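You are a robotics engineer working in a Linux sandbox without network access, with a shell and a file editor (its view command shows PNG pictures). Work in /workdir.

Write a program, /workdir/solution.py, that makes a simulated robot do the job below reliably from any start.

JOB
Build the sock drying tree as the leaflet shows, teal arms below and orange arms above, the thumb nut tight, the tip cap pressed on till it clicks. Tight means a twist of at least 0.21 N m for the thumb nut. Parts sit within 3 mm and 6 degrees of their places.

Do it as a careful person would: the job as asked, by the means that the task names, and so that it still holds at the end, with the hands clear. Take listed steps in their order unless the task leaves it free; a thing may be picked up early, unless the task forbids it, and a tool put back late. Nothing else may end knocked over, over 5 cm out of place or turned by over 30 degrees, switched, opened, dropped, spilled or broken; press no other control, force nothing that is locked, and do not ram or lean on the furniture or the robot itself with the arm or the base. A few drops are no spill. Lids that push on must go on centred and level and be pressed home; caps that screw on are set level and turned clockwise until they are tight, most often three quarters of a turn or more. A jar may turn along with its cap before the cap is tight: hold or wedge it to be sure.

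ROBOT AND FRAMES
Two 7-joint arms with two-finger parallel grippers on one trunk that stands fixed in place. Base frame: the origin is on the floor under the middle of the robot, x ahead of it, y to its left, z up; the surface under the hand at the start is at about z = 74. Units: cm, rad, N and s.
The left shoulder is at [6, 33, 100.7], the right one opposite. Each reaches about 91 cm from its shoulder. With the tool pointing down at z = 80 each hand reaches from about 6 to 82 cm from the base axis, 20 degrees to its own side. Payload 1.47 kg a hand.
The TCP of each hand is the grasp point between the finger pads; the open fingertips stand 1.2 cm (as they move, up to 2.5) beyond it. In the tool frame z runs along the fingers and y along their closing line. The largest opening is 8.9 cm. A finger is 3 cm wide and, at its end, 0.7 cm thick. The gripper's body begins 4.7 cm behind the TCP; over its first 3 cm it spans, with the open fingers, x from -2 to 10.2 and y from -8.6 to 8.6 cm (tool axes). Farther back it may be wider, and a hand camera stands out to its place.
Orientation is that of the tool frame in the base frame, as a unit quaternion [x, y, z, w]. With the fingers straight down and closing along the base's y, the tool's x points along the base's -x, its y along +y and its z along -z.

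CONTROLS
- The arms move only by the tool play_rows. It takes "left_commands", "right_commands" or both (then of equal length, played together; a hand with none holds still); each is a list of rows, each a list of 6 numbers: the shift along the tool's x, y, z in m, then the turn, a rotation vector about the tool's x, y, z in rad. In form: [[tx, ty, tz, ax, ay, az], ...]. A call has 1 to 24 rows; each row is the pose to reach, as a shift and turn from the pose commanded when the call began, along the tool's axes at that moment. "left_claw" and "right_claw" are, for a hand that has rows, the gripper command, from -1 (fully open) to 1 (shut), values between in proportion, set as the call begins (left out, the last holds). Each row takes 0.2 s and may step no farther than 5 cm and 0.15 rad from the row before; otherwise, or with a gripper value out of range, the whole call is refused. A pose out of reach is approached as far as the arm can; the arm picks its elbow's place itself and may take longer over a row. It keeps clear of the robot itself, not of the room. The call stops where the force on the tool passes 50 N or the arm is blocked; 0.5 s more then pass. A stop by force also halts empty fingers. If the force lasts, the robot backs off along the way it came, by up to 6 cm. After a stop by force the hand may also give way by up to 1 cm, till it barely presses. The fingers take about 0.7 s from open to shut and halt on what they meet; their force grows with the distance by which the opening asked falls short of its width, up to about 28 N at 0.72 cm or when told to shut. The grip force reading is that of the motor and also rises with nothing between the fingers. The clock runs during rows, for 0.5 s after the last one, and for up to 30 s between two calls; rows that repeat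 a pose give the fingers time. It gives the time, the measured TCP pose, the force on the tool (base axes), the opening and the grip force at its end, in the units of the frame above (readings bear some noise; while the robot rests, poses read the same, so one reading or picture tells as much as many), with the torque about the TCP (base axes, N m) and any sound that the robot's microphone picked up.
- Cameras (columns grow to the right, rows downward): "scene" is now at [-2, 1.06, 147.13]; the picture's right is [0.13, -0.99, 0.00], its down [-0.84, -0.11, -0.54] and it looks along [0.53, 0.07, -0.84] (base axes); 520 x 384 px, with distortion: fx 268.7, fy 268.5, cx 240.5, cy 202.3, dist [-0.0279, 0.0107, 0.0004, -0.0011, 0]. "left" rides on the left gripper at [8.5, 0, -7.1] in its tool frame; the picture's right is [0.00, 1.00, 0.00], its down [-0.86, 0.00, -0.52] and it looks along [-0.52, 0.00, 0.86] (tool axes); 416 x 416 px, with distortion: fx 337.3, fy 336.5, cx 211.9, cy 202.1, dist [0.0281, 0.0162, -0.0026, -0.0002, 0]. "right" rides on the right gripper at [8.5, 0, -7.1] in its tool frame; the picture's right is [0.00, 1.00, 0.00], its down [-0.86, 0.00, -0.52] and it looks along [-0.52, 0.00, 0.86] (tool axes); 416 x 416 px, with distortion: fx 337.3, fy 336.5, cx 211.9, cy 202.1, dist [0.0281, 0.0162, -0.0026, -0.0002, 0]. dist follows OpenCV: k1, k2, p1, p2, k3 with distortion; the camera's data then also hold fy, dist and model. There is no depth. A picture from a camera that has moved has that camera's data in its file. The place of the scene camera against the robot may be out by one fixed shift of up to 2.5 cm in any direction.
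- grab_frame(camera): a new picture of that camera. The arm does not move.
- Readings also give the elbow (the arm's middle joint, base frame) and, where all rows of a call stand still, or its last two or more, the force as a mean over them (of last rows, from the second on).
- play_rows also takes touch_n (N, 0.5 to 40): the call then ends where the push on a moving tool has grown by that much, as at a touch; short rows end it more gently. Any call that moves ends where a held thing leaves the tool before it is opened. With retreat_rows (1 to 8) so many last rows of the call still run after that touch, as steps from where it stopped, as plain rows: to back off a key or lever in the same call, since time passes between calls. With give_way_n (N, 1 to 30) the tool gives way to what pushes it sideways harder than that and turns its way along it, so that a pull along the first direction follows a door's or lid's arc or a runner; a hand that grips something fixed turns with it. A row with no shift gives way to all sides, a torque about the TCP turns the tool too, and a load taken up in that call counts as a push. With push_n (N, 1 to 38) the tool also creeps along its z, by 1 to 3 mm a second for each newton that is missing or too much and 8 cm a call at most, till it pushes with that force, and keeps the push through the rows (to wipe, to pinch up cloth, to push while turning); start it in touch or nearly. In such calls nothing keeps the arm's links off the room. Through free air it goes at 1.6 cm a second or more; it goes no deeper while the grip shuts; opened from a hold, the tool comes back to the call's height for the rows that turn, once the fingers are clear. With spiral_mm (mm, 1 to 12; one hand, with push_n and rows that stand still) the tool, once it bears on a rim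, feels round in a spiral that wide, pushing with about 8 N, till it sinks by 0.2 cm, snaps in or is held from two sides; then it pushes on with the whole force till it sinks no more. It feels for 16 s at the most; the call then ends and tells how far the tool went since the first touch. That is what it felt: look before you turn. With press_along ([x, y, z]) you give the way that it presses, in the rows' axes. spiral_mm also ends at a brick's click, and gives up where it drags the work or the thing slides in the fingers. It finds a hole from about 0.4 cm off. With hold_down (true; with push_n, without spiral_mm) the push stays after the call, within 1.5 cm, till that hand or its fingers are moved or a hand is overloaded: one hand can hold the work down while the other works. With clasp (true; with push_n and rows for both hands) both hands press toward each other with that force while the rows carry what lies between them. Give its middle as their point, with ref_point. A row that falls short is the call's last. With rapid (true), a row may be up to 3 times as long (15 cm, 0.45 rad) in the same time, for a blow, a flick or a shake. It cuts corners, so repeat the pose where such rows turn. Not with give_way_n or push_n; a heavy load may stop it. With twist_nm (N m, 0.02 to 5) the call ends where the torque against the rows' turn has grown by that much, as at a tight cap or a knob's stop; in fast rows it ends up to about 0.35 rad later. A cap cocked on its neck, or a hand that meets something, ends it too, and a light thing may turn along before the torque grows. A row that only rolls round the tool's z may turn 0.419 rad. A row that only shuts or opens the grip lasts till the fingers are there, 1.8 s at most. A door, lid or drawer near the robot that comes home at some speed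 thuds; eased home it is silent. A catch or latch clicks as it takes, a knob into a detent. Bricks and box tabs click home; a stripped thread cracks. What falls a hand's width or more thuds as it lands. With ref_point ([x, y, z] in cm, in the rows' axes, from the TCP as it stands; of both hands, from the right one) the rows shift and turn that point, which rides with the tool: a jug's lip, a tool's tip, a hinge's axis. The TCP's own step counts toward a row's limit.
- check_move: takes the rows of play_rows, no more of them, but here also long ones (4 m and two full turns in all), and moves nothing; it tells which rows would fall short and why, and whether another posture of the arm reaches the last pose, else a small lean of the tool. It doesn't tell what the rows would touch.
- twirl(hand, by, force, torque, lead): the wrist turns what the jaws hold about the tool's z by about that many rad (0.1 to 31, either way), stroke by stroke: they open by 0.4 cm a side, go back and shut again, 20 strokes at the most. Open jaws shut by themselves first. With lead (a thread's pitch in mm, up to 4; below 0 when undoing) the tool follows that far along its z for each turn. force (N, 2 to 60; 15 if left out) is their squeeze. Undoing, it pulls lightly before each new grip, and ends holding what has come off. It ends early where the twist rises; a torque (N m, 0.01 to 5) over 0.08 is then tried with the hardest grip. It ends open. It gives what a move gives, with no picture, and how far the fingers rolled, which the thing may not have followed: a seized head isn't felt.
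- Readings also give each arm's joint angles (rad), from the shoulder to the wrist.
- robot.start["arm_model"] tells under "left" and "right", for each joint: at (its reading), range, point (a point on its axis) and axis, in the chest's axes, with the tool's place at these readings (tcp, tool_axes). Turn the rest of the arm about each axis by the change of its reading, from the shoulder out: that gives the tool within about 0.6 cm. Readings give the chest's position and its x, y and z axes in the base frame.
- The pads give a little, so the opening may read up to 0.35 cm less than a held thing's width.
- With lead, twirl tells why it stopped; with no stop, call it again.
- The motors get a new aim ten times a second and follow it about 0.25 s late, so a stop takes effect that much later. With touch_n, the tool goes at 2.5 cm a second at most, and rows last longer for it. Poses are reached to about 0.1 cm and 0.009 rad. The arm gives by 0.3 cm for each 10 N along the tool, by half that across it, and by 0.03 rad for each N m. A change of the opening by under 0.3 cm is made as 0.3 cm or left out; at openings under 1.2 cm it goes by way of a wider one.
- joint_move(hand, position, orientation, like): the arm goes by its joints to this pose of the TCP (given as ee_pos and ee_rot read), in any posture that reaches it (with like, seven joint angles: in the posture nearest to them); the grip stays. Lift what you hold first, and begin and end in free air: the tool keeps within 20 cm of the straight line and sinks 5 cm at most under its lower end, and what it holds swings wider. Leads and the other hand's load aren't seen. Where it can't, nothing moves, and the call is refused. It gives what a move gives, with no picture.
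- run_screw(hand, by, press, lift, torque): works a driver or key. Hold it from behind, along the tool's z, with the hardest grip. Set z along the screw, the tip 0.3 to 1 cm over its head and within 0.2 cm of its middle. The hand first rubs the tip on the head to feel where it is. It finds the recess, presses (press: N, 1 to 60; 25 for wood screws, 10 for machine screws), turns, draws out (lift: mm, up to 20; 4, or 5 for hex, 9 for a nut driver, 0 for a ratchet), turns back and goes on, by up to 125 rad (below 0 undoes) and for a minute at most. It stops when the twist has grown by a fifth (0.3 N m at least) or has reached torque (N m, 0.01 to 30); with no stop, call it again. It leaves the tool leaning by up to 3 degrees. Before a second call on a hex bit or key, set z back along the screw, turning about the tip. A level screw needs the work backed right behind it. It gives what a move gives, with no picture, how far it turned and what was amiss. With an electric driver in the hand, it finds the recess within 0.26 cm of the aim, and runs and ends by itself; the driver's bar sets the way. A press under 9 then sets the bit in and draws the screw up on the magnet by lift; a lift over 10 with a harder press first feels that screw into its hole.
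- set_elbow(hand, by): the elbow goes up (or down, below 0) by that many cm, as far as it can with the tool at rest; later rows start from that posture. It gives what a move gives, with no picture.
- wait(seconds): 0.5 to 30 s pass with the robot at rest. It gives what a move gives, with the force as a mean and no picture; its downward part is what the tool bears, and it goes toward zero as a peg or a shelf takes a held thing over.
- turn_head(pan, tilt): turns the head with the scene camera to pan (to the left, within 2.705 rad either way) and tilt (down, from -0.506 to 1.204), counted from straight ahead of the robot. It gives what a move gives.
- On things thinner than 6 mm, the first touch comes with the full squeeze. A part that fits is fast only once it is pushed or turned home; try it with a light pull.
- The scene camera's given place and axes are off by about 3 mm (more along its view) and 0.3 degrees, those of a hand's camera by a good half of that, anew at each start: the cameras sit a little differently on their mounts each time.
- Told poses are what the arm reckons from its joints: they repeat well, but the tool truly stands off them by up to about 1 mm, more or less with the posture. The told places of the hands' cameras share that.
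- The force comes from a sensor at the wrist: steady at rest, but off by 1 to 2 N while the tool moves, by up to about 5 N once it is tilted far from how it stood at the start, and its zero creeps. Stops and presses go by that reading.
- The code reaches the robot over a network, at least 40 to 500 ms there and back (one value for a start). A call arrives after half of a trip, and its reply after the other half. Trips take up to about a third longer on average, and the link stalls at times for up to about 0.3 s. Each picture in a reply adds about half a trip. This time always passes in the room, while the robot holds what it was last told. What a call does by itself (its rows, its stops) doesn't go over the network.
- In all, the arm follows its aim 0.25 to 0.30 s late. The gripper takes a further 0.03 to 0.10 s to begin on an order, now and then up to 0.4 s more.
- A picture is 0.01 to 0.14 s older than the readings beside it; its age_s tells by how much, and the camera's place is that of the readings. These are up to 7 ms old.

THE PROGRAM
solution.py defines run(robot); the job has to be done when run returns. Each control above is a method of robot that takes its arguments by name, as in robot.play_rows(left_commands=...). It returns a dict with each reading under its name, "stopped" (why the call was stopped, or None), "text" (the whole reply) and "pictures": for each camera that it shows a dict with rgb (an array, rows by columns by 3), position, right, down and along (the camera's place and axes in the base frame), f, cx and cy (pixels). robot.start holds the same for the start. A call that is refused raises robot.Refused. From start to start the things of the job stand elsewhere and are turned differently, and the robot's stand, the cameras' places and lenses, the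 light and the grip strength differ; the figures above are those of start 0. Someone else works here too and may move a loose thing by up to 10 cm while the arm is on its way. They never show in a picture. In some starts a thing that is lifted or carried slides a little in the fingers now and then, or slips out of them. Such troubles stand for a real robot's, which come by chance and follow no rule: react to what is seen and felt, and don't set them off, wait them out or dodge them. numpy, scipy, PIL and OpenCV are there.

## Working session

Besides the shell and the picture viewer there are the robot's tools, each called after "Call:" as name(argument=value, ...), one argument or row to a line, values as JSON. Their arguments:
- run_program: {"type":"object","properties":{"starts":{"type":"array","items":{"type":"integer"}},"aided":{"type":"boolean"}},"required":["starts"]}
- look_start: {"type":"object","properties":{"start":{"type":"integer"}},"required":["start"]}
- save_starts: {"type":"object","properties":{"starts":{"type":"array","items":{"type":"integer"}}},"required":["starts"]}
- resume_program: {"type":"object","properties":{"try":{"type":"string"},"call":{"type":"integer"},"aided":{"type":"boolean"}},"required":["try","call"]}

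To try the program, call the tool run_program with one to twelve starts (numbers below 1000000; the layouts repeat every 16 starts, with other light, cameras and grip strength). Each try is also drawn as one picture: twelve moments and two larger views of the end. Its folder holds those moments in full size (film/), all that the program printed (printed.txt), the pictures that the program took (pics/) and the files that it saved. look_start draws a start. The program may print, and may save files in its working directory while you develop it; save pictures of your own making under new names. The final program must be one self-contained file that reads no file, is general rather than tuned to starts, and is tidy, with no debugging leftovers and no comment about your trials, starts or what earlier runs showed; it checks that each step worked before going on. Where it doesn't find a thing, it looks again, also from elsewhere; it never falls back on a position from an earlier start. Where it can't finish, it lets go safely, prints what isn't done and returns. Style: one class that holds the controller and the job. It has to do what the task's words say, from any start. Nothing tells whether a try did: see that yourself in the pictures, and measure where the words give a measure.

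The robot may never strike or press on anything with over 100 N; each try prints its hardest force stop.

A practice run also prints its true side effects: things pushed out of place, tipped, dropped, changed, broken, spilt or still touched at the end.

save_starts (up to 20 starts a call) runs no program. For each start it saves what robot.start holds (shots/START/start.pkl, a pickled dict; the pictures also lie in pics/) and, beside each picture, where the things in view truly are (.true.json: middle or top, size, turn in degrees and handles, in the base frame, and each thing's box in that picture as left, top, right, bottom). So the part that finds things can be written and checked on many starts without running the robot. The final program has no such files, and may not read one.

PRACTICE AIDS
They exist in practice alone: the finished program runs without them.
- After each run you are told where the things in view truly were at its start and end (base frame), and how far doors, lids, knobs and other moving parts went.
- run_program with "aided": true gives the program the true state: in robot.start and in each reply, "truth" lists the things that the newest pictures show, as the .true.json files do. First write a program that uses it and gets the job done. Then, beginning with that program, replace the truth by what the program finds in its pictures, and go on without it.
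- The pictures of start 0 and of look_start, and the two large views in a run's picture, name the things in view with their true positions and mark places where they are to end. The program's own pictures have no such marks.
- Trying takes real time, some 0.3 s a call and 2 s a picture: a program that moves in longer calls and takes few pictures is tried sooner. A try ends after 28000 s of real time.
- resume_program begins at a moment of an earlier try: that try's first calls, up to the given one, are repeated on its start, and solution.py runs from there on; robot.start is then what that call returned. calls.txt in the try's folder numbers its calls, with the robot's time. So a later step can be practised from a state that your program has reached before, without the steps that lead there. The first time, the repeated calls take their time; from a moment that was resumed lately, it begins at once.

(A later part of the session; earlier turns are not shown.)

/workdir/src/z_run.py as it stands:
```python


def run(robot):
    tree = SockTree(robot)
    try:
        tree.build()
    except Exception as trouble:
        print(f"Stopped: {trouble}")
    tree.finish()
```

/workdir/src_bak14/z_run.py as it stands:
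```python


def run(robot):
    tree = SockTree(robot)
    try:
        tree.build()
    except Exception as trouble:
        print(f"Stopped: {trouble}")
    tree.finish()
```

```bash
cd /workdir && sed -n 1,137p src/d_setup.py
```

```text
    def viewpoints(self, hand, target, distance, heading, slant, strict=False, flaw=lambda eye: 0):
        """Tool poses for seeing the target from about this heading or its opposite or, unless strict, from any other.

        Those come first where the hand has room and the camera's place has the least flaw.
        """
        world, load = self.world(hand), self.load_balls(hand)
        swings = [0, 25, -25, 180, 155, -155, 50, -50, 130, -130] + ([] if strict else [90, -90])
        tools = [self.viewpoint(hand, target, distance * nearer, heading + swing, slant) for swing in swings for nearer in (1, 0.85, 1.25)]
        return sorted(tools, key=lambda tool: 3 * max(0, 2 - clearance(moved(load, tool), world)) + flaw((tool @ self.mount[hand])[:3, 3]))

    def view_of(self, hand, target, *wishes):
        """A picture of the target from the first of its viewpoints that the hand gets to, or None."""
        for tool in self.viewpoints(hand, target, *wishes):
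            if self.travel(hand, tool):
                return self.look(hand)
        return None

    def sightings(self):
        """Poses that the stand may have: the one known, then those at which the scene camera sees a foot as the head is turned."""
        if self.stand is not None:
            yield self.stand
        for pan, tilt in ((0, 1.0), (0.3, 0.9), (-0.3, 0.9)):
            for hand in SIDE:
                self.park(hand)
            self.reply = self.robot.turn_head(pan=pan, tilt=tilt)
            foot = find_foot(self.look("scene"))
            if foot is not None:
                yield pose(foot)

    def circle_stand(self, hand):
        """Pictures of the stand from all round."""
        self.park(OTHER[hand])
        top = self.stand[:3, 3] + Z * (POLE_TOP - 1.5)
        sights = (0, 20, 24), (40, 45, 22), (90, 20, 17), (130, 5, 20), (180, 12, 17), (270, 20, 17)
        return [self.look(hand) for heading, slant, distance in sights
                if self.travel(hand, self.viewpoint(hand, top, distance, SIDE[hand] * heading, slant, 0))]

    def calibrate(self, hand):
        """Finds the stand, and measures both it and the camera's place on the hand; gives the views taken for that."""
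        for sighting in self.sightings():
            self.stand, self.room = sighting, self.trunk + placed(WALLS, sighting)
            self.leaflet = placed([block([0, -40, 0], [10, 40, 32])], sighting @ pose([17, 0, -1.2], turn(Y, 30)))
            views = self.circle_stand(hand)
            if len(views) >= 3:
                guesses = [sighting, *(pose(foot) for foot in map(find_foot, views[:3]) if foot is not None)]
                rough = max((fit(views, STAND, t, [1, 1, 0.005, 0.1, 0.1, 0.1], (24, 16, 10, 6)) for t in guesses), key=lambda r: r.match)
                result = fit(views, STAND, rough.pose, [0.3, 0.3, 0.07, 0.1, 0.1, 0.1], (8, 6, 4, 3, 2, 1.5, 1.5), mount_spread=(0.2, 0.23))
                if result.match > 0.6:
                    break
        else:
            raise RuntimeError("the foot of the tree was not found")
        self.mount_error[hand], self.stand = result.mount, pose(result.pose[:3, 3])
        for view in views:
            view.frame = view.told @ result.mount
        self.white[hand] = tray_white(views, self.stand)
        for view in views:
            sort_colours(view, self.white[hand])
        return views

    def scan(self, hand, spots):
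        """Pictures from well above of these spots on the hand's side of the board."""
        self.park(OTHER[hand])
        self.set_gap(hand, WIDEST)
        views = [self.view_of(hand, apply(self.board, [x, y * SIDE[hand], z]), 37, heading * SIDE[hand], slant)
                 for x, y, z, heading, slant in spots]
        return [view for view in views if view is not None]

    def survey(self):
        """Finds the stand, the leaflet and all parts."""
        for hand in SIDE:
            self.shift(hand, Z * max(1, 110 - self.aim[hand][2, 3]))
        views = []
        for hand in SIDE:
            views += self.calibrate(hand)
            self.board, self.ground = self.stand, placed(board_solids(), self.stand)
            views += self.scan(hand, OUTER_SPOTS)
        self.leaflet = placed(LEAFLET.solids, find_leaflet(views, self.board[:3, 3], placed(STAND.solids, self.stand)))
        self.locate_lost(views)

    def look_again(self):
        """Looks over the whole table and the tree, each time from other places, for the parts that are lost."""
        views = []
        for hand in SIDE:
            views += self.scan(hand, np.array(INNER_SPOTS + OUTER_SPOTS) + self.random.uniform(-1, 1, 5) * [2, 2, 0, 20, 6])
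        if not self.track_stand(views):
            self.follow_stand("right")
        self.review(views)
        self.locate_lost(views)

    def loose(self):
        return [part for part in self.parts if not part.fitted and not any(part is other for other in self.held.values())]

    def missing(self):
        """Tells whether a part has gone from its place since the table was last looked over."""
        return any(part.pose is None and part.seen for part in self.loose())

    def review(self, views):
        """Gives up the place of each loose part that the views should show there but don't."""
        for part in self.loose():
            if part.pose is not None:
                images = [evidence(view, part.shape.colour, self.screens(part) + self.ground[2:]) for view in views]
                filled, seen, _ = coverage(views, images, part.shape, part.pose)
                if seen > 2 and filled < 0.4:
                    self.note("review", name=part.name, filled=filled, seen=seen)
                    part.pose = None

    def locate_lost(self, views):
        """Searches for each part that has no place: on the table, then up in the tree."""
        order = ["hub", "arm", "disc", "cap", "nut", "spacer"]
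        levels = [part.pose[2, 3] + 0.8 for part in self.fitted() if part.shape.kind == "hub"]
        for part in sorted(self.loose(), key=lambda part: order.index(part.shape.kind)):
            if part.pose is None:
                self.locate(part, views, self.board[:2, 3], (26, 55))
            for level in levels + [self.stand[2, 3] + LEVELS[len(self.fitted())]] * (part.seat is not None):
                if part.pose is None:
                    self.locate(part, views, self.stand[:2, 3], 16, level)
            part.seen = part.pose is not None

    def locate(self, part, views, middle, reach, floor=TABLE_TOP):
        """Searches the views for the part, around a place on the table; gives the fit, or None."""
        low, high = np.subtract(middle, reach), np.add(middle, reach)
        found = search(views, part.shape, low, high, floor, self.screens(part), stack(self.ground + self.things(part)))
        part.pose = None if found is None else settled(part.shape, found.pose)
        return found

    def fit_stand(self, views, guess, spread, reaches=(6, 4, 3, 2, 1.5)):
        screens = [solid for part in self.fitted() for solid in placed(part.shape.solids, guess @ inverse(self.stand) @ part.pose)]
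        return fit(views, STAND, guess, spread, reaches, screens)

    def move_stand(self, t):
        """Takes the stand, with all that is on it, to be at this place and heading on the board."""
        t = pose([*t[:2, 3], self.stand[2, 3]], turn(Z, heading_of(t)))
        for part in self.fitted():
            part.pose = t @ inverse(self.stand) @ part.pose
        self.stand = t
```

```bash
cd /workdir && python3 mk.py && cp solution.py final_060.py && rm -rf src_bak14 && cp -r src src_bak14 && grep -n "import\|open(\|print(" solution.py
```

```text
2160 lines, longest 163
7:import functools
8:import itertools
9:import math
10:from types import SimpleNamespace as Record
12:import cv2
13:import numpy as np
14:from scipy.spatial.transform import Rotation
2151:        print("Not done: " + ", ".join(undone) if undone else "The tree is built.")
2159:        print(f"Stopped: {trouble}")
```

Call:
run_program(
  starts=[160,161,162,163,164,165,166,167,168,169,170,171],
)

```text
start 160: the program ran to its end; ended at 1624 s after 883 calls; force stops 0; side effects: none; picture: runs/060_start160/film.png
truly, at the start (base frame, cm): long spacer middle [50.8, 15.0, 78.9], turned -136.0 degrees; teal hub middle [53.6, 40.8, 76.0], turned 71.0 degrees; teal clip arm middle [31.3, 30.1, 77.3], turned -108.0 degrees; teal clip arm middle [36.8, 28.3, 77.5], turned 90.0 degrees; teal clip arm middle [43.7, 43.4, 76.6], turned 117.0 degrees; teal clip arm middle [45.8, 28.3, 77.5], turned 90.0 degrees; lock disc middle [54.3, 27.7, 76.3], turned -90.0 degrees; short spacer middle [57.1, 2.9, 77.7], turned -9.0 degrees; orange hub middle [57.5, -37.8, 75.5], turned 155.0 degrees; orange clip arm middle [32.3, -20.3, 77.5], turned -90.0 degrees; orange clip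 arm middle [36.5, -16.7, 77.4], turned -75.0 degrees; orange clip arm middle [38.7, -32.5, 76.9], turned -148.0 degrees; orange clip arm middle [43.0, -23.4, 77.2], turned -113.0 degrees; lock disc middle [54.3, -21.3, 76.3], turned -90.0 degrees; thumb nut middle [32.1, 17.7, 75.9], turned 95.0 degrees; yellow tip cap middle [32.2, 8.2, 76.2], turned 22.0 degrees
truly, at the end (base frame, cm): long spacer middle [44.8, 3.2, 81.9], turned -8.0 degrees; teal hub middle [44.7, 3.2, 86.5], turned -180.0 degrees; teal clip arm middle [36.6, 3.2, 86.5], turned -180.0 degrees; teal clip arm middle [44.7, 11.3, 86.5], turned 90.0 degrees; teal clip arm middle [44.7, -4.9, 86.4], turned -90.0 degrees; lock disc middle [44.8, 3.3, 96.6], turned -101.0 degrees; short spacer middle [44.7, 3.1, 91.3], turned -159.0 degrees; orange hub middle [44.7, 3.2, 94.6], turned -91.0 degrees; orange clip arm middle [49.3, -1.5, 94.5], turned -46.0 degrees; orange clip arm middle [40.1, -1.4, 94.5], turned -135.0 degrees; orange clip arm middle [49.5, 7.8, 94.5], turned 44.0 degrees; orange clip arm middle [40.2, 7.9, 94.5], turned 134.0 degrees; lock disc middle [44.7, 3.1, 88.5], turned 70.0 degrees; thumb nut middle [44.8, 3.2, 97.6], turned -3.0 degrees; yellow tip cap middle [44.8, 3.2, 99.7], turned -66.0 degrees
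The tree is built.

start 161: the program ran to its end; ended at 1595 s after 765 calls; force stops 0; side effects: none; picture: runs/060_start161/film.png
truly, at the start (base frame, cm): long spacer middle [57.7, 17.5, 75.4], turned 91.0 degrees; teal hub middle [53.4, 49.2, 75.5], turned 172.0 degrees; teal clip arm middle [27.3, 33.3, 77.5], turned 90.0 degrees; teal clip arm middle [31.8, 33.3, 77.5], turned 90.0 degrees; teal clip arm middle [36.3, 33.3, 77.5], turned 90.0 degrees; teal clip arm middle [44.3, 37.7, 76.9], turned 91.0 degrees; lock disc middle [49.3, 32.7, 76.3], turned -90.0 degrees; short spacer middle [46.0, -5.6, 77.7], turned 6.0 degrees; orange hub middle [30.7, -25.8, 76.0], turned -24.0 degrees; orange clip arm middle [27.3, -15.3, 77.5], turned -90.0 degrees; orange clip arm middle [38.5, -16.1, 76.9], turned -26.0 degrees; orange clip arm middle [48.8, -34.4, 75.7], turned 59.0 degrees; orange clip arm middle [48.3, -24.4, 76.9], turned 137.0 degrees; lock disc middle [49.3, -16.3, 76.3], turned -90.0 degrees; thumb nut middle [30.9, -6.3, 75.9], turned 50.0 degrees; yellow tip cap middle [40.0, -8.3, 76.2], turned 135.0 degrees
truly, at the end (base frame, cm): long spacer middle [39.8, 8.3, 81.9], turned 105.0 degrees; teal hub middle [39.8, 8.2, 86.5], turned 90.0 degrees; teal clip arm middle [31.7, 8.2, 86.4], turned 180.0 degrees; teal clip arm middle [39.8, 16.3, 86.4], turned 90.0 degrees; teal clip arm middle [47.8, 8.1, 86.4], turned 0.0 degrees; teal clip arm middle [39.7, 0.1, 86.4], turned -90.0 degrees; lock disc middle [39.7, 8.2, 88.5], turned 14.0 degrees; short spacer middle [39.8, 8.3, 91.3], turned -95.0 degrees; orange hub middle [39.7, 8.2, 94.6], turned 90.0 degrees; orange clip arm middle [44.5, 3.6, 94.5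], turned -45.0 degrees; orange clip arm middle [35.1, 3.6, 94.5], turned -135.0 degrees; orange clip arm middle [44.4, 12.9, 94.5], turned 45.0 degrees; orange clip arm middle [35.1, 12.9, 94.5], turned 135.0 degrees; lock disc middle [39.8, 8.2, 96.6], turned -24.0 degrees; thumb nut middle [39.8, 8.2, 97.6], turned 94.0 degrees; yellow tip cap middle [39.8, 8.2, 99.7], turned -106.0 degrees
The tree is built.

start 162: the program ran to its end; ended at 1372 s after 773 calls; force stops 0; side effects: none; picture: runs/060_start162/film.png
truly, at the start (base frame, cm): long spacer middle [56.6, 21.6, 78.9], turned 131.0 degrees; teal hub middle [55.2, 46.3, 76.0], turned 123.0 degrees; teal clip arm middle [37.3, 33.3, 77.5], turned 90.0 degrees; teal clip arm middle [41.8, 33.3, 77.5], turned 90.0 degrees; teal clip arm middle [46.3, 33.3, 77.5], turned 90.0 degrees; teal clip arm middle [42.5, 45.6, 76.9], turned -139.0 degrees; lock disc middle [59.3, 32.7, 76.3], turned -90.0 degrees; short spacer middle [60.7, -4.8, 77.7], turned -117.0 degrees; orange hub middle [51.3, -27.2, 76.0], turned 87.0 degrees; orange clip arm middle [37.3, -15.4, 77.5], turned -90.0 degrees; orange clip arm middle [49.3, -14.1, 77.4], turned -94.0 degrees; orange clip arm middle [61.5, -34.1, 75.7], turned -6.0 degrees; orange clip arm middle [35.2, -24.3, 76.8], turned 161.0 degrees; lock disc middle [59.3, -16.3, 76.3], turned -90.0 degrees; thumb nut middle [37.9, 4.8, 75.9], turned -145.0 degrees; yellow tip cap middle [48.6, -6.7, 76.2], turned -168.0 degrees
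truly, at the end (base frame, cm): long spacer middle [49.9, 8.2, 81.9], turned -100.0 degrees; teal hub middle [49.9, 8.2, 86.5], turned -180.0 degrees; teal clip arm middle [49.9, 0.1, 86.4], turned -90.0 degrees; teal clip arm middle [49.8, 16.2, 86.4], turned 90.0 degrees; teal clip arm middle [57.9, 8.2, 86.4], turned 0.0 degrees; teal clip arm middle [41.8, 8.1, 86.4], turned -180.0 degrees; lock disc middle [49.9, 8.1, 88.5], turned 13.0 degrees; short spacer middle [49.9, 8.2, 91.3], turned 27.0 degrees; orange hub middle [49.8, 8.2, 94.6], turned -89.0 degrees; orange clip arm middle [45.3, 3.5, 94.5], turned -134.0 degrees; orange clip arm middle [54.5, 3.6, 94.5], turned -44.0 degrees; orange clip arm middle [45.1, 12.8, 94.5], turned 136.0 degrees; orange clip arm middle [54.4, 12.9, 94.5], turned 46.0 degrees; lock disc middle [49.8, 8.2, 96.6], turned -25.0 degrees; thumb nut middle [49.8, 8.2, 97.6], turned -167.0 degrees; yellow tip cap middle [49.8, 8.2, 99.7], turned 132.0 degrees
The tree is built.

start 163: the program ran to its end; ended at 1600 s after 887 calls; force stops 0; side effects: none; picture: runs/060_start163/film.png
truly, at the start (base frame, cm): long spacer middle [61.1, 5.4, 77.7], turned -167.0 degrees; teal hub middle [35.3, 45.1, 76.0], turned 27.0 degrees; teal clip arm middle [32.3, 33.3, 77.5], turned 90.0 degrees; teal clip arm middle [36.8, 33.3, 77.5], turned 90.0 degrees; teal clip arm middle [51.5, 48.0, 76.6], turned 107.0 degrees; teal clip arm middle [45.8, 33.3, 77.5], turned 90.0 degrees; lock disc middle [54.3, 32.7, 76.3], turned -90.0 degrees; short spacer middle [51.8, -7.3, 77.7], turned 126.0 degrees; orange hub middle [54.0, -29.1, 76.0], turned -111.0 degrees; orange clip arm middle [35.0, -26.2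, 76.9], turned 41.0 degrees; orange clip arm middle [34.1, -18.6, 76.9], turned -177.0 degrees; orange clip arm middle [47.1, -22.3, 76.9], turned 0.0 degrees; orange clip arm middle [45.8, -15.3, 77.5], turned -90.0 degrees; lock disc middle [54.3, -16.3, 76.3], turned -90.0 degrees; thumb nut middle [42.8, -3.3, 75.9], turned 171.0 degrees; yellow tip cap middle [30.9, 13.0, 76.2], turned 49.0 degrees
truly, at the end (base frame, cm): long spacer middle [44.7, 8.2, 81.9], turned -32.0 degrees; teal hub middle [44.8, 8.2, 86.5], turned -90.0 degrees; teal clip arm middle [44.7, 0.1, 86.4], turned -90.0 degrees; teal clip arm middle [44.8, 16.3, 86.4], turned 90.0 degrees; teal clip arm middle [36.7, 8.2, 86.4], turned -180.0 degrees; teal clip arm middle [52.8, 8.2, 86.4], turned 0.0 degrees; lock disc middle [44.9, 8.3, 88.5], turned 14.0 degrees; short spacer middle [44.9, 8.2, 91.3], turned -128.0 degrees; orange hub middle [44.8, 8.2, 94.6], turned 90.0 degrees; orange clip arm middle [40.2, 12.9, 94.5], turned 134.0 degrees; orange clip arm middle [40.1, 3.6, 94.5], turned -135.0 degrees; orange clip arm middle [49.4, 3.5, 94.5], turned -46.0 degrees; orange clip arm middle [49.5, 12.8, 94.5], turned 44.0 degrees; lock disc middle [44.8, 8.2, 96.6], turned -114.0 degrees; thumb nut middle [44.8, 8.2, 97.6], turned 156.0 degrees; yellow tip cap middle [44.8, 8.2, 99.7], turned 168.0 degrees
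The tree is built.

start 164: the program ran to its end; ended at 1539 s after 799 calls; force stops 0; side effects: none; picture: runs/060_start164/film.png
truly, at the start (base frame, cm): long spacer middle [66.2, -7.1, 77.7], turned -31.0 degrees; teal hub middle [47.1, 37.5, 75.9], turned -82.0 degrees; teal clip arm middle [37.3, 23.3, 77.5], turned 90.0 degrees; teal clip arm middle [41.8, 23.3, 77.5], turned 90.0 degrees; teal clip arm middle [46.3, 23.3, 77.5], turned 90.0 degrees; teal clip arm middle [50.8, 23.3, 77.5], turned 90.0 degrees; lock disc middle [59.3, 22.7, 76.3], turned -90.0 degrees; short spacer middle [66.9, 0.4, 76.5], turned -127.0 degrees; orange hub middle [55.8, -36.2, 76.0], turned -149.0 degrees; orange clip arm middle [37.3, -25.3, 77.5], turned -90.0 degrees; orange clip arm middle [41.8, -25.3, 77.5], turned -90.0 degrees; orange clip arm middle [46.3, -25.3, 77.5], turned -90.0 degrees; orange clip arm middle [50.8, -25.3, 77.5], turned -90.0 degrees; lock disc middle [59.3, -26.3, 76.3], turned -90.0 degrees; thumb nut middle [35.2, -3.5, 75.9], turned -6.0 degrees; yellow tip cap middle [35.0, 5.0, 76.2], turned 171.0 degrees
truly, at the end (base frame, cm): long spacer middle [49.7, -1.7, 81.9], turned 104.0 degrees; teal hub middle [49.8, -1.7, 86.5], turned 0.0 degrees; teal clip arm middle [41.7, -1.7, 86.4], turned 180.0 degrees; teal clip arm middle [49.9, 6.4, 86.5], turned 89.0 degrees; teal clip arm middle [49.7, -9.8, 86.4], turned -90.0 degrees; teal clip arm middle [57.9, -1.8, 86.4], turned -1.0 degrees; lock disc middle [49.8, -1.7, 96.6], turned -87.0 degrees; short spacer middle [49.8, -1.8, 91.3], turned 83.0 degrees; orange hub middle [49.7, -1.8, 94.6], turned -1.0 degrees; orange clip arm middle [45.2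, 3.0, 94.5], turned 134.0 degrees; orange clip arm middle [54.3, -6.5, 94.5], turned -46.0 degrees; orange clip arm middle [45.1, -6.3, 94.5], turned -135.0 degrees; orange clip arm middle [54.5, 2.8, 94.5], turned 43.0 degrees; lock disc middle [49.7, -1.8, 88.5], turned 57.0 degrees; thumb nut middle [49.8, -1.7, 97.6], turned 80.0 degrees; yellow tip cap middle [49.8, -1.7, 99.7], turned 81.0 degrees
The tree is built.

start 165: the program ran to its end; ended at 1674 s after 907 calls; force stops 0; side effects: none; picture: runs/060_start165/film.png
truly, at the start (base frame, cm): long spacer middle [62.4, 14.0, 78.9], turned -177.0 degrees; teal hub middle [60.6, 36.2, 76.0], turned 23.0 degrees; teal clip arm middle [37.3, 23.3, 77.5], turned 90.0 degrees; teal clip arm middle [47.8, 39.0, 76.6], turned 72.0 degrees; teal clip arm middle [46.3, 23.3, 77.5], turned 90.0 degrees; teal clip arm middle [50.8, 23.3, 77.5], turned 90.0 degrees; lock disc middle [59.3, 22.7, 76.3], turned -90.0 degrees; short spacer middle [68.7, 4.9, 75.4], turned 96.0 degrees; orange hub middle [60.5, -43.5, 75.4], turned 175.0 degrees; orange clip arm middle [37.3, -25.3, 77.5], turned -90.0 degrees; orange clip arm middle [46.7, -36.2, 76.9], turned -87.0 degrees; orange clip arm middle [46.7, -21.2, 77.2], turned -74.0 degrees; orange clip arm middle [52.0, -31.2, 77.4], turned -75.0 degrees; lock disc middle [59.3, -26.3, 76.3], turned -90.0 degrees; thumb nut middle [35.5, 7.3, 75.9], turned 17.0 degrees; yellow tip cap middle [37.3, -6.6, 76.2], turned 69.0 degrees
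truly, at the end (base frame, cm): long spacer middle [49.6, -1.8, 81.9], turned -69.0 degrees; teal hub middle [49.7, -1.7, 86.5], turned 90.0 degrees; teal clip arm middle [49.5, 6.3, 86.4], turned 91.0 degrees; teal clip arm middle [41.6, -1.7, 86.4], turned 180.0 degrees; teal clip arm middle [49.7, -9.8, 86.4], turned -90.0 degrees; teal clip arm middle [57.7, -1.6, 86.4], turned 1.0 degrees; lock disc middle [49.7, -1.7, 88.5], turned 0.0 degrees; short spacer middle [49.7, -1.7, 91.3], turned -49.0 degrees; orange hub middle [49.7, -1.8, 94.6], turned 0.0 degrees; orange clip arm middle [45.1, 2.8, 94.5], turned 135.0 degrees; orange clip arm middle [54.4, -6.4, 94.5], turned -45.0 degrees; orange clip arm middle [45.0, -6.4, 94.5], turned -135.0 degrees; orange clip arm middle [54.1, 3.0, 94.5], turned 49.0 degrees; lock disc middle [49.7, -1.7, 96.6], turned -99.0 degrees; thumb nut middle [49.7, -1.7, 97.6], turned 139.0 degrees; yellow tip cap middle [49.7, -1.7, 99.7], turned 89.0 degrees
The tree is built.

start 166: the program ran to its end; ended at 1649 s after 882 calls; force stops 0; side effects: none; picture: runs/060_start166/film.png
truly, at the start (base frame, cm): long spacer middle [53.4, 20.9, 78.9], turned 151.0 degrees; teal hub middle [49.6, 40.0, 76.0], turned -93.0 degrees; teal clip arm middle [26.7, 34.0, 77.6], turned -80.0 degrees; teal clip arm middle [37.7, 37.8, 76.9], turned -179.0 degrees; teal clip arm middle [36.3, 28.3, 77.5], turned 90.0 degrees; teal clip arm middle [40.8, 28.3, 77.5], turned 90.0 degrees; lock disc middle [49.3, 27.7, 76.3], turned -90.0 degrees; short spacer middle [58.2, 0.3, 75.4], turned 96.0 degrees; orange hub middle [54.8, -35.6, 75.7], turned -124.0 degrees; orange clip arm middle [27.3, -20.4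, 77.5], turned -90.0 degrees; orange clip arm middle [31.8, -20.4, 77.5], turned -90.0 degrees; orange clip arm middle [27.6, -31.1, 76.9], turned -150.0 degrees; orange clip arm middle [44.6, -18.5, 76.9], turned -90.0 degrees; lock disc middle [49.3, -21.3, 76.3], turned -90.0 degrees; thumb nut middle [26.8, 8.4, 75.9], turned 153.0 degrees; yellow tip cap middle [21.5, 22.2, 75.0], turned -107.0 degrees
truly, at the end (base frame, cm): long spacer middle [39.8, 3.2, 81.9], turned -103.0 degrees; teal hub middle [39.7, 3.2, 86.5], turned 0.0 degrees; teal clip arm middle [31.7, 3.2, 86.4], turned -180.0 degrees; teal clip arm middle [39.7, -4.9, 86.4], turned -90.0 degrees; teal clip arm middle [39.7, 11.3, 86.4], turned 90.0 degrees; lock disc middle [39.8, 3.3, 88.5], turned -2.0 degrees; short spacer middle [39.7, 3.2, 91.3], turned -167.0 degrees; orange hub middle [39.8, 3.2, 94.6], turned -89.0 degrees; orange clip arm middle [44.4, 7.9, 94.5], turned 45.0 degrees; orange clip arm middle [44.4, -1.4, 94.5], turned -45.0 degrees; orange clip arm middle [35.1, 7.8, 94.5], turned 136.0 degrees; orange clip arm middle [35.1, -1.5, 94.5], turned -134.0 degrees; lock disc middle [39.7, 3.2, 96.6], turned -56.0 degrees; thumb nut middle [39.8, 3.2, 97.6], turned -9.0 degrees; yellow tip cap middle [39.8, 3.2, 99.7], turned 115.0 degrees
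The tree is built.

start 167: the program ran to its end; ended at 1502 s after 790 calls; force stops 0; side effects: none; picture: runs/060_start167/film.png
truly, at the start (base frame, cm): long spacer middle [60.6, 29.0, 77.7], turned -81.0 degrees; teal hub middle [50.5, 49.5, 75.5], turned 93.0 degrees; teal clip arm middle [62.1, 44.0, 75.1], turned 48.0 degrees; teal clip arm middle [36.8, 33.3, 77.5], turned 90.0 degrees; teal clip arm middle [41.3, 33.3, 77.5], turned 90.0 degrees; teal clip arm middle [45.8, 33.3, 77.5], turned 90.0 degrees; lock disc middle [54.3, 32.7, 76.3], turned -90.0 degrees; short spacer middle [58.2, 5.3, 77.7], turned -159.0 degrees; orange hub middle [61.1, -32.6, 74.8], turned -77.0 degrees; orange clip arm middle [36.7, -17.3, 77.5], turned 70.0 degrees; orange clip arm middle [44.4, -28.8, 76.9], turned 74.0 degrees; orange clip arm middle [60.9, -13.4, 75.7], turned -101.0 degrees; orange clip arm middle [57.4, -25.8, 76.9], turned 180.0 degrees; lock disc middle [54.3, -16.3, 76.3], turned -90.0 degrees; thumb nut middle [28.0, 34.0, 75.5], turned 132.0 degrees; yellow tip cap middle [30.3, 8.9, 76.2], turned -51.0 degrees
truly, at the end (base frame, cm): long spacer middle [44.8, 8.3, 81.9], turned 11.0 degrees; teal hub middle [44.8, 8.2, 86.5], turned -179.0 degrees; teal clip arm middle [36.7, 8.1, 86.4], turned -180.0 degrees; teal clip arm middle [44.9, 0.1, 86.4], turned -89.0 degrees; teal clip arm middle [44.7, 16.3, 86.4], turned 91.0 degrees; lock disc middle [44.7, 8.2, 88.5], turned -76.0 degrees; short spacer middle [44.7, 8.3, 91.3], turned 153.0 degrees; orange hub middle [44.8, 8.3, 94.6], turned 91.0 degrees; orange clip arm middle [49.5, 3.6, 94.5], turned -45.0 degrees; orange clip arm middle [49.4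, 12.9, 94.5], turned 45.0 degrees; orange clip arm middle [40.1, 3.6, 94.5], turned -135.0 degrees; orange clip arm middle [40.1, 12.9, 94.5], turned 135.0 degrees; lock disc middle [44.7, 8.3, 96.6], turned -25.0 degrees; thumb nut middle [44.8, 8.2, 97.6], turned -22.0 degrees; yellow tip cap middle [44.8, 8.2, 99.7], turned -20.0 degrees
The tree is built.

start 168: the program ran to its end; ended at 1736 s after 794 calls; force stops 0; side effects: none; picture: runs/060_start168/film.png
truly, at the start (base frame, cm): long spacer middle [56.0, 19.1, 77.7], turned 140.0 degrees; teal hub middle [49.3, 36.7, 76.0], turned -90.0 degrees; teal clip arm middle [55.8, 30.2, 75.7], turned -102.0 degrees; teal clip arm middle [31.8, 28.3, 77.5], turned 90.0 degrees; teal clip arm middle [37.5, 47.1, 74.5], turned -169.0 degrees; teal clip arm middle [53.6, 45.0, 75.7], turned -162.0 degrees; lock disc middle [49.3, 27.7, 76.3], turned -90.0 degrees; short spacer middle [57.1, -6.4, 75.4], turned 97.0 degrees; orange hub middle [56.2, -33.4, 75.5], turned 119.0 degrees; orange clip arm middle [27.1, -21.4, 77.5], turned 89.0 degrees; orange clip arm middle [31.8, -20.3, 77.5], turned -90.0 degrees; orange clip arm middle [38.7, -33.3, 76.9], turned 157.0 degrees; orange clip arm middle [35.2, -21.8, 77.5], turned 77.0 degrees; lock disc middle [49.3, -21.3, 76.3], turned -90.0 degrees; thumb nut middle [30.3, 18.6, 75.9], turned -17.0 degrees; yellow tip cap middle [24.2, -11.8, 76.2], turned -123.0 degrees
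truly, at the end (base frame, cm): long spacer middle [39.8, 3.3, 81.9], turned -138.0 degrees; teal hub middle [39.8, 3.3, 86.5], turned 0.0 degrees; teal clip arm middle [39.8, -4.8, 86.4], turned -90.0 degrees; teal clip arm middle [39.7, 11.3, 86.4], turned 90.0 degrees; teal clip arm middle [47.8, 3.3, 86.4], turned 0.0 degrees; teal clip arm middle [31.7, 3.3, 86.4], turned -180.0 degrees; lock disc middle [39.8, 3.2, 88.5], turned -2.0 degrees; short spacer middle [39.8, 3.2, 91.3], turned 27.0 degrees; orange hub middle [39.7, 3.3, 94.6], turned -180.0 degrees; orange clip arm middle [35.1, 7.9, 94.5], turned 135.0 degrees; orange clip arm middle [35.1, -1.4, 94.5], turned -135.0 degrees; orange clip arm middle [44.4, 7.9, 94.5], turned 45.0 degrees; orange clip arm middle [44.4, -1.4, 94.5], turned -45.0 degrees; lock disc middle [39.8, 3.2, 96.6], turned -114.0 degrees; thumb nut middle [39.7, 3.3, 97.6], turned -57.0 degrees; yellow tip cap middle [39.7, 3.3, 99.7], turned -108.0 degrees
The tree is built.

start 169: the program ran to its end; ended at 1681 s after 928 calls; force stops 1, the hardest at 50 N; side effects: none; picture: runs/060_start169/film.png
truly, at the start (base frame, cm): long spacer middle [67.3, -9.2, 77.7], turned 179.0 degrees; teal hub middle [59.5, 40.4, 76.0], turned -5.0 degrees; teal clip arm middle [37.8, 28.3, 77.5], turned 111.0 degrees; teal clip arm middle [47.6, 41.1, 76.9], turned 148.0 degrees; teal clip arm middle [65.4, 43.8, 75.7], turned 90.0 degrees; teal clip arm middle [50.8, 28.3, 77.5], turned 90.0 degrees; lock disc middle [59.3, 27.7, 76.3], turned -90.0 degrees; short spacer middle [62.9, 11.9, 77.7], turned -99.0 degrees; orange hub middle [61.4, -28.5, 76.0], turned 8.0 degrees; orange clip arm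 middle [37.3, -20.3, 77.5], turned -90.0 degrees; orange clip arm middle [41.8, -20.3, 77.5], turned -90.0 degrees; orange clip arm middle [48.6, -28.0, 76.9], turned 170.0 degrees; orange clip arm middle [60.9, -39.7, 75.7], turned 5.0 degrees; lock disc middle [59.3, -21.3, 76.3], turned -90.0 degrees; thumb nut middle [35.6, -1.1, 75.9], turned 120.0 degrees; yellow tip cap middle [40.7, -11.1, 76.2], turned -76.0 degrees
truly, at the end (base frame, cm): long spacer middle [49.9, 3.2, 81.9], turned -26.0 degrees; teal hub middle [49.8, 3.2, 86.5], turned 0.0 degrees; teal clip arm middle [49.8, -4.8, 86.4], turned -90.0 degrees; teal clip arm middle [49.7, 11.3, 86.5], turned 90.0 degrees; teal clip arm middle [41.7, 3.1, 86.4], turned -179.0 degrees; teal clip arm middle [57.8, 3.2, 86.4], turned -1.0 degrees; lock disc middle [49.8, 3.3, 96.6], turned -104.0 degrees; short spacer middle [49.7, 3.2, 91.3], turned 125.0 degrees; orange hub middle [49.8, 3.2, 94.6], turned -179.0 degrees; orange clip arm middle [54.5, -1.4, 94.5], turned -44.0 degrees; orange clip arm middle [45.2, -1.5, 94.5], turned -135.0 degrees; orange clip arm middle [45.1, 7.8, 94.5], turned 135.0 degrees; orange clip arm middle [54.5, 7.8, 94.5], turned 44.0 degrees; lock disc middle [49.8, 3.3, 88.5], turned 58.0 degrees; thumb nut middle [49.8, 3.2, 97.6], turned 175.0 degrees; yellow tip cap middle [49.8, 3.2, 99.7], turned 51.0 degrees
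The tree is built.

start 170: the program ran to its end; ended at 1748 s after 917 calls; force stops 0; side effects: none; picture: runs/060_start170/film.png
truly, at the start (base frame, cm): long spacer middle [55.4, 20.9, 77.7], turned 79.0 degrees; teal hub middle [38.8, 41.3, 76.0], turned 80.0 degrees; teal clip arm middle [27.3, 28.3, 77.5], turned 90.0 degrees; teal clip arm middle [31.8, 28.3, 77.5], turned 90.0 degrees; teal clip arm middle [52.2, 39.3, 76.9], turned 99.0 degrees; teal clip arm middle [40.8, 28.3, 77.5], turned 90.0 degrees; lock disc middle [49.3, 27.7, 76.3], turned -90.0 degrees; short spacer middle [57.0, -2.0, 75.4], turned 88.0 degrees; orange hub middle [45.0, -37.5, 75.6], turned 171.0 degrees; orange clip arm middle [36.5, -19.8, 77.5], turned -96.0 degrees; orange clip arm middle [56.5, -28.8, 75.7], turned -106.0 degrees; orange clip arm middle [36.0, -35.3, 76.8], turned -130.0 degrees; orange clip arm middle [27.3, -21.2, 77.5], turned 93.0 degrees; lock disc middle [49.3, -21.3, 76.3], turned -90.0 degrees; thumb nut middle [23.0, 0.0, 75.4], turned 146.0 degrees; yellow tip cap middle [28.4, 10.5, 76.2], turned -122.0 degrees
truly, at the end (base frame, cm): long spacer middle [39.8, 3.3, 81.9], turned 174.0 degrees; teal hub middle [39.8, 3.2, 86.5], turned -90.0 degrees; teal clip arm middle [31.7, 3.1, 86.4], turned -180.0 degrees; teal clip arm middle [39.8, 11.2, 86.4], turned 90.0 degrees; teal clip arm middle [39.8, -4.9, 86.4], turned -90.0 degrees; teal clip arm middle [47.9, 3.2, 86.4], turned 0.0 degrees; lock disc middle [39.8, 3.2, 88.5], turned 0.0 degrees; short spacer middle [39.8, 3.2, 91.3], turned -76.0 degrees; orange hub middle [39.8, 3.2, 94.6], turned 0.0 degrees; orange clip arm middle [44.5, 7.8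, 94.5], turned 44.0 degrees; orange clip arm middle [35.1, -1.4, 94.5], turned -135.0 degrees; orange clip arm middle [44.4, -1.5, 94.5], turned -45.0 degrees; orange clip arm middle [35.2, 7.9, 94.5], turned 135.0 degrees; lock disc middle [39.8, 3.1, 96.6], turned -25.0 degrees; thumb nut middle [39.8, 3.2, 97.6], turned -2.0 degrees; yellow tip cap middle [39.8, 3.2, 99.7], turned -88.0 degrees
The tree is built.

start 171: the program ran to its end; ended at 1359 s after 768 calls; force stops 0; side effects: none; picture: runs/060_start171/film.png
truly, at the start (base frame, cm): long spacer middle [62.2, 20.0, 78.9], turned -2.0 degrees; teal hub middle [64.7, 44.2, 75.7], turned 24.0 degrees; teal clip arm middle [37.3, 33.3, 77.5], turned 90.0 degrees; teal clip arm middle [59.0, 51.2, 75.7], turned -10.0 degrees; teal clip arm middle [43.0, 46.1, 76.9], turned -161.0 degrees; teal clip arm middle [50.8, 33.3, 77.5], turned 90.0 degrees; lock disc middle [59.3, 32.7, 76.3], turned -90.0 degrees; short spacer middle [67.1, -5.3, 75.4], turned -90.0 degrees; orange hub middle [64.2, -26.4, 75.9], turned 12.0 degrees; orange clip arm middle [57.1, -33.2, 75.7], turned 164.0 degrees; orange clip arm middle [41.8, -15.3, 77.5], turned -90.0 degrees; orange clip arm middle [46.3, -15.3, 77.5], turned -90.0 degrees; orange clip arm middle [45.5, -23.4, 76.9], turned 14.0 degrees; lock disc middle [59.3, -16.3, 76.3], turned -90.0 degrees; thumb nut middle [37.5, -5.8, 75.9], turned 2.0 degrees; yellow tip cap middle [35.3, 9.6, 76.2], turned 80.0 degrees
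truly, at the end (base frame, cm): long spacer middle [49.8, 8.2, 81.9], turned 115.0 degrees; teal hub middle [49.8, 8.2, 86.5], turned 180.0 degrees; teal clip arm middle [49.8, 16.2, 86.4], turned 90.0 degrees; teal clip arm middle [49.7, 0.1, 86.4], turned -90.0 degrees; teal clip arm middle [41.7, 8.2, 86.4], turned 180.0 degrees; teal clip arm middle [57.9, 8.2, 86.4], turned 0.0 degrees; lock disc middle [49.8, 8.1, 88.5], turned 13.0 degrees; short spacer middle [49.8, 8.2, 91.3], turned 179.0 degrees; orange hub middle [49.8, 8.2, 94.6], turned 90.0 degrees; orange clip arm middle [45.1, 12.8, 94.5], turned 135.0 degrees; orange clip arm middle [54.5, 3.6, 94.5], turned -45.0 degrees; orange clip arm middle [45.2, 3.5, 94.5], turned -135.0 degrees; orange clip arm middle [54.4, 12.9, 94.5], turned 45.0 degrees; lock disc middle [49.9, 8.2, 96.6], turned -115.0 degrees; thumb nut middle [49.8, 8.2, 97.6], turned -143.0 degrees; yellow tip cap middle [49.8, 8.2, 99.7], turned -10.0 degrees
The tree is built.
```

```bash
cd /workdir; ls runs/060_start169 runs/060_start169/film | head -40; head -5 runs/060_start169/calls.txt; grep -n -i "force\|stop" runs/060_start169/calls.txt | head -40; ls runs/060_start169/pics | tail -5
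```

```text
runs/060_start169:
calls.txt
film
film.png
pics
printed.txt
solution.py

runs/060_start169/film:
00_0s.png
01_41s.png
02_74s.png
03_160s.png
04_254s.png
05_364s.png
06_591s.png
07_780s.png
08_970s.png
09_1195s.png
10_1401s.png
11_1681s.png
1 0.8 s play_rows
2 1.8 s play_rows
3 2.0 s check_move
4 4.6 s play_rows
5 6.4 s joint_move
972_right.png
976_right.json
976_right.png
987_right.json
987_right.png
```

View /workdir/runs/060_start169/film.png

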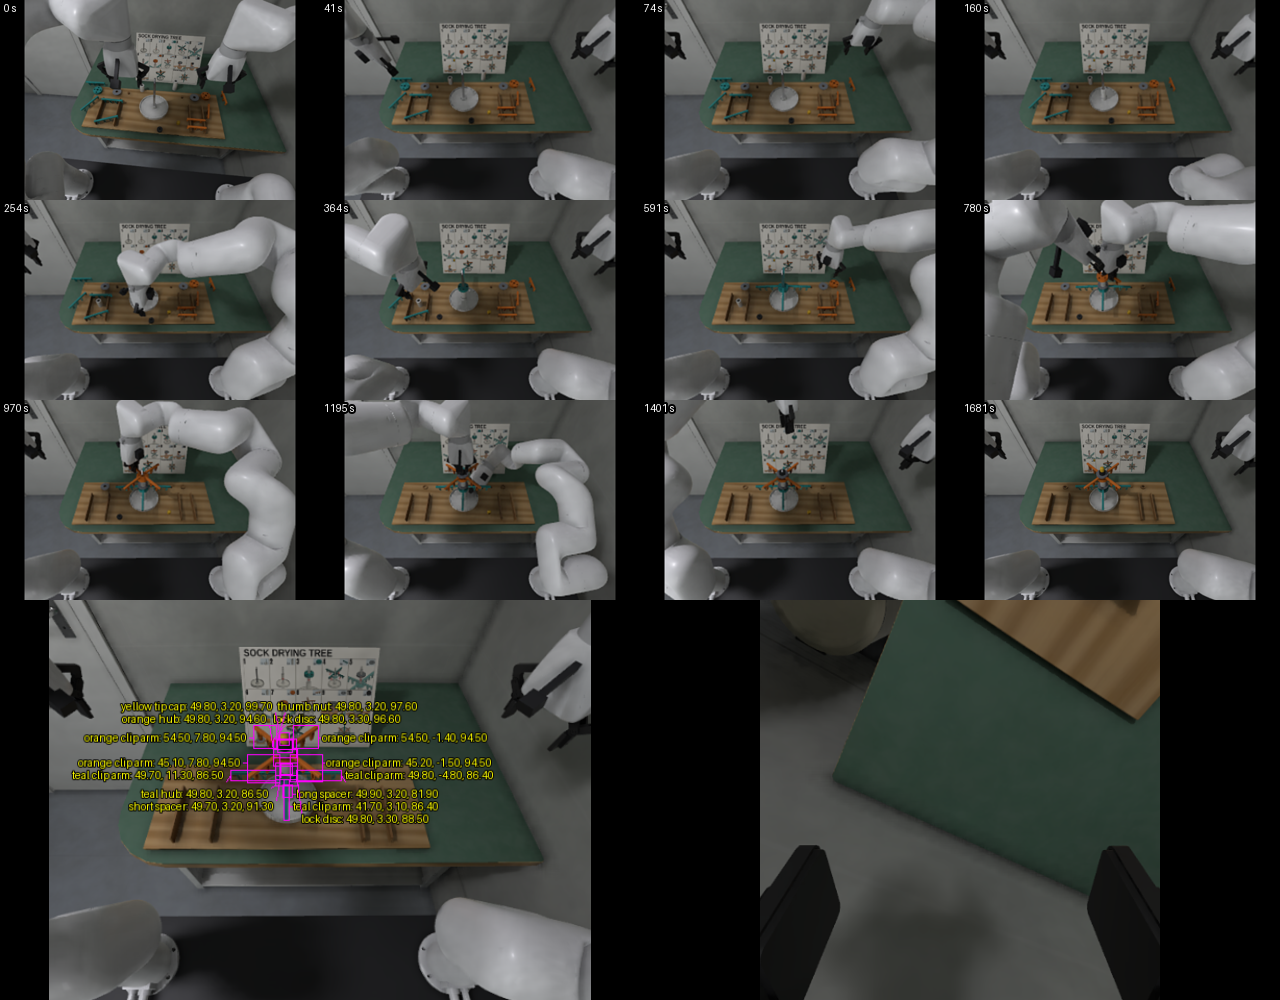

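View /workdir/runs/060_start165/film.png

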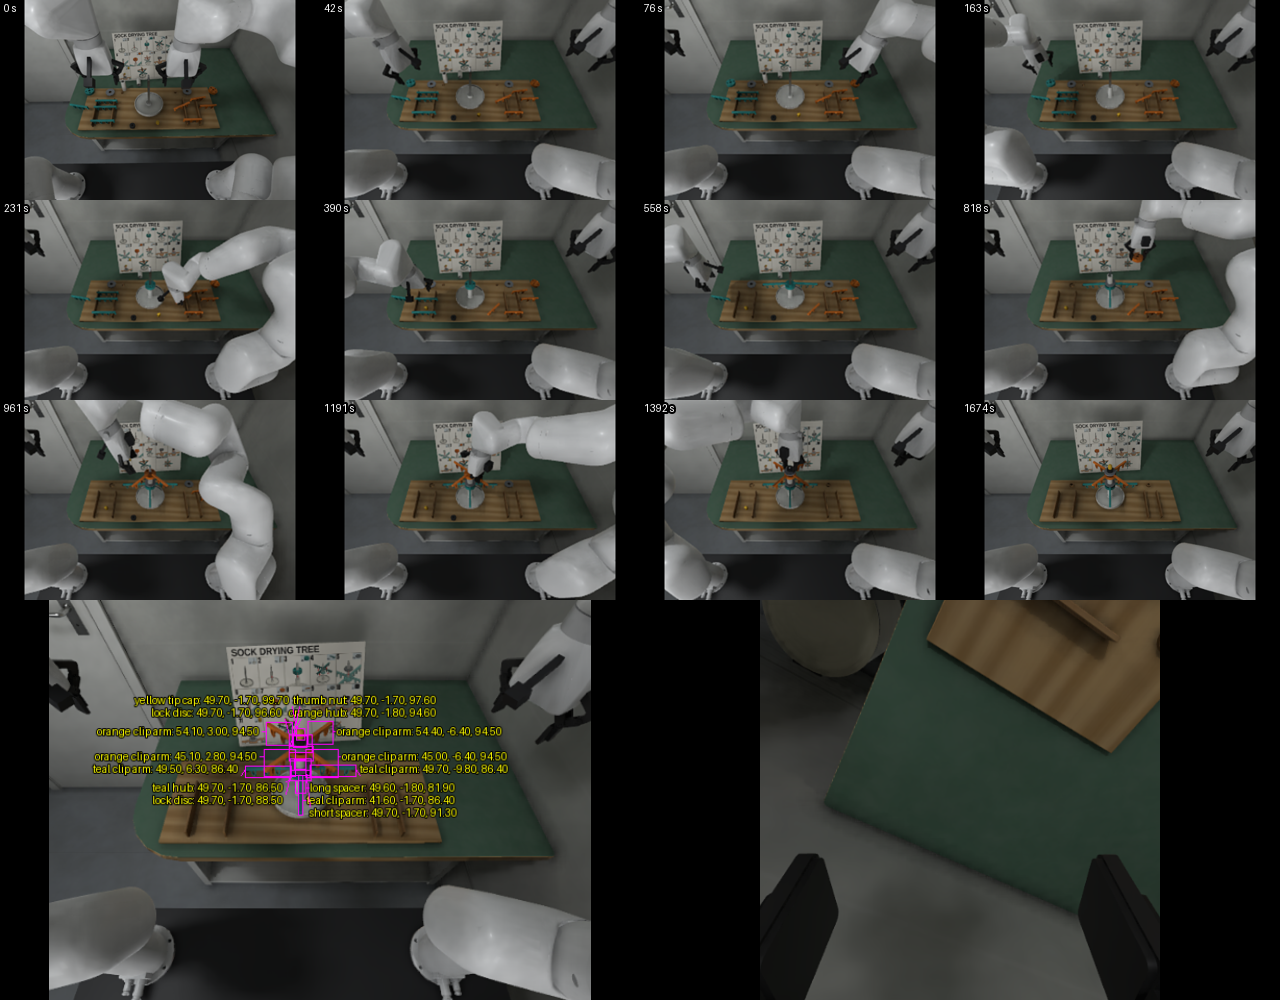

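```bash
cd /workdir && cat t84.py; cat runs/060_start169/pics/987_right.json | head -c 900; echo; tail -130 runs/060_start169/calls.txt | awk '{printf "%s:%s:%s ", $1,$2,substr($4,1,4)}'; echo; ls runs/060_start169/pics/*.png | wc -l
```

```text
from data import *
def pv(run,n,cal=None):
    f=glob.glob(f'runs/{run}/pics/{n:03d}_*.png')[0]; p=json.load(open(f[:-3]+'json')); p['rgb']=cv2.imread(f)[...,::-1]
    h=f[:-4].split('_')[-1]; v=make_view(p); v.hand=h; v.rgb=p['rgb']; v.n=n
    p0=pickle.load(open('shots/0/start.pkl','rb'))
    mount=inverse(pose(p0[h+'_ee_pos'],Rotation.from_quat(p0[h+'_ee_rot']).as_matrix()))@make_view(p0['pictures'][h]).told
    v.tool=v.told@inverse(mount)
    v.fingers=placed([block(np.subtract(low, 0.08), np.add(high, 0.08)) for low, high in finger_boxes(WIDEST)], v.tool)
    if cal: v.frame=v.told@cal[h][0]; sort_colours(v,cal[h][1])
    return v
def nums(run,h): return sorted(int(f.split('/')[-1].split('_')[0]) for f in glob.glob(f'runs/{run}/pics/*_{h}.png'))[1:]
def calib(run):
    cal={}
    for h in SIDE:
        views=[pv(run,n) for n in nums(run,h)[:6]]
        guess=fit(views,STAND,pose(find_foot(views[0])),[1, 1, 0.005, 0.1, 0.1, 0.1], (24, 16, 10, 6)).pose
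        r=fit(views, STAND, guess, [0.3, 0.3, 0.07, 0.1, 0.1, 0.1], (8, 6, 4, 3, 2, 1.5, 1.5), mount_spread=(0.2, 0.23))
        for v in views: v.frame=v.told@r.mount
        cal[h]=(r.mount,tray_white(views,r.pose)); cal['stand']=pose(r.pose[:3,3])
    return cal
if __name__=='__main__':
    ims=[]
    for run,ns in (('051_start119',(763,767,770)),('051_start112',(880,884,887))):
        cal=calib(run); st=cal['stand']; print(st[:3,3],cal['left'][1],cal['right'][1])
        sh=SHAPES['thumb nut']; vs=[]
        for n in ns:
            vs.append(pv(run,n,cal))
            scr=[s for nm,k in (('long spacer',0),('teal hub',1),('lock disc',6),('short spacer',7),('orange hub',8),('lock disc',13),('thumb nut',14)) for s in placed(SHAPES[nm].solids,st@pose(Z*(LEVELS[k]+SHAPES[nm].height/2)))]
            r=fit(vs[-1:],STAND,st,[0.15, 0.15, 0.03, 0.01, 0.01, 0.01], (9, 6, 4, 3, 2, 1.5),scr); print('stand',r.match,r.count,r.pose[:3,3])
            if r.match>.6: st=pose([*r.pose[:2,3],st[2,3]])
            seat=st@pose(Z*(LEVELS[14]+.7))
            r=best_fit(vs,sh,[pose(Z*u)@seat for u in np.arange(0,3.4,.3)],[0.06, 0.06, 0.3, 2, 2, 3],placed(STAND.solids,st)[1:]+scr[:-1])
            print(n,r.match,r.count,coverage(vs,[evidence(v,'black',[]) for v in vs],sh,r.pose),step_between(seat,r.pose))
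            v=vs[-1]; ims.append(overlay(v,[(sh,r.pose)],sc=3))
            v2=Record(**v.__dict__); v2.rgb=np.repeat(v.masks['black'][...,None]*200,3,2).astype(np.uint8); ims.append(overlay(v2,[(sh,r.pose)],sc=2))
    sheet(ims)
{"position": [56.99, 7.39, 114.07], "right": [0.4998, -0.8662, 0.0004], "down": [-0.7407, -0.4271, 0.5187], "along": [-0.4491, -0.2596, -0.8549], "f": 337.3, "cx": 211.9, "cy": 202.1, "fy": 336.5, "dist": [0.0281, 0.0162, -0.0026, -0.0002, 0], "model": "radial", "age_s": 0.049}
799:1458.3:play 800:1459.9:play 801:1460.0:chec 802:1465.1:play 803:1466.7:play 804:1466.8:grab 805:1467.0:chec 806:1470.5:play 807:1470.6:grab 808:1474.8:play 809:1474.9:chec 810:1477.0:play 811:1479.6:play 812:1481.2:play 813:1482.8:play 814:1483.9:play 815:1485.5:play 816:1485.7:chec 817:1489.9:play 818:1490.0:grab 819:1490.2:chec 820:1493.6:play 821:1493.7:grab 822:1497.9:play 823:1498.1:chec 824:1500.1:play 825:1501.0:play 826:1502.2:play 827:1503.7:chec 828:1508.8:play 829:1510.6:play 830:1513.5:play 831:1515.3:play 832:1516.7:play 833:1518.3:play 834:1522.7:play 835:1524.1:play 836:1525.7:play 837:1526.5:play 838:1527.4:play 839:1528.2:play 840:1529.0:play 841:1530.4:play 842:1531.5:play 843:1532.7:play 844:1534.3:play 845:1534.5:chec 846:1539.5:play 847:1541.1:play 848:1541.3:chec 849:1546.3:play 850:1548.0:play 851:1548.1:grab 852:1548.3:chec 853:1551.7:play 854:1551.8:grab 855:1554.6:chec 856:1558.2:play 857:1559.3:join 858:1561.1:play 859:1561.4:chec 860:1563.2:play 861:1564.9:play 862:1566.7:play 863:1568.4:play 864:1570.0:join 865:1570.1:chec 866:1573.8:play 867:1573.9:grab 868:1574.1:chec 869:1577.2:play 870:1577.3:grab 871:1585.0:play 872:1585.2:chec 873:1588.0:play 874:1588.1:grab 875:1589.8:play 876:1590.0:chec 877:1592.6:play 878:1592.8:grab 879:1593.0:chec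 880:1595.3:play 881:1595.4:grab 882:1599.8:chec 883:1604.6:play 884:1604.8:grab 885:1605.1:chec 886:1609.3:play 887:1609.5:grab 888:1615.2:play 889:1615.3:chec 890:1619.2:play 891:1619.3:grab 892:1622.3:play 893:1623.7:play 894:1625.3:play 895:1625.6:chec 896:1630.6:play 897:1632.6:play 898:1632.7:grab 899:1634.5:play 900:1636.0:play 901:1638.8:play 902:1639.6:play 903:1641.0:play 904:1642.0:play 905:1643.7:play 906:1643.8:grab 907:1645.2:join 908:1645.4:chec 909:1650.0:play 910:1650.2:grab 911:1651.5:join 912:1651.7:chec 913:1655.1:play 914:1655.2:grab 915:1659.6:play 916:1659.8:chec 917:1661.8:play 918:1662.8:play 919:1664.9:play 920:1667.1:play 921:1669.3:play 922:1671.5:play 923:1673.0:play 924:1674.8:play 925:1674.9:grab 926:1675.3:chec 927:1679.3:play 928:1681.2:join 
154
```

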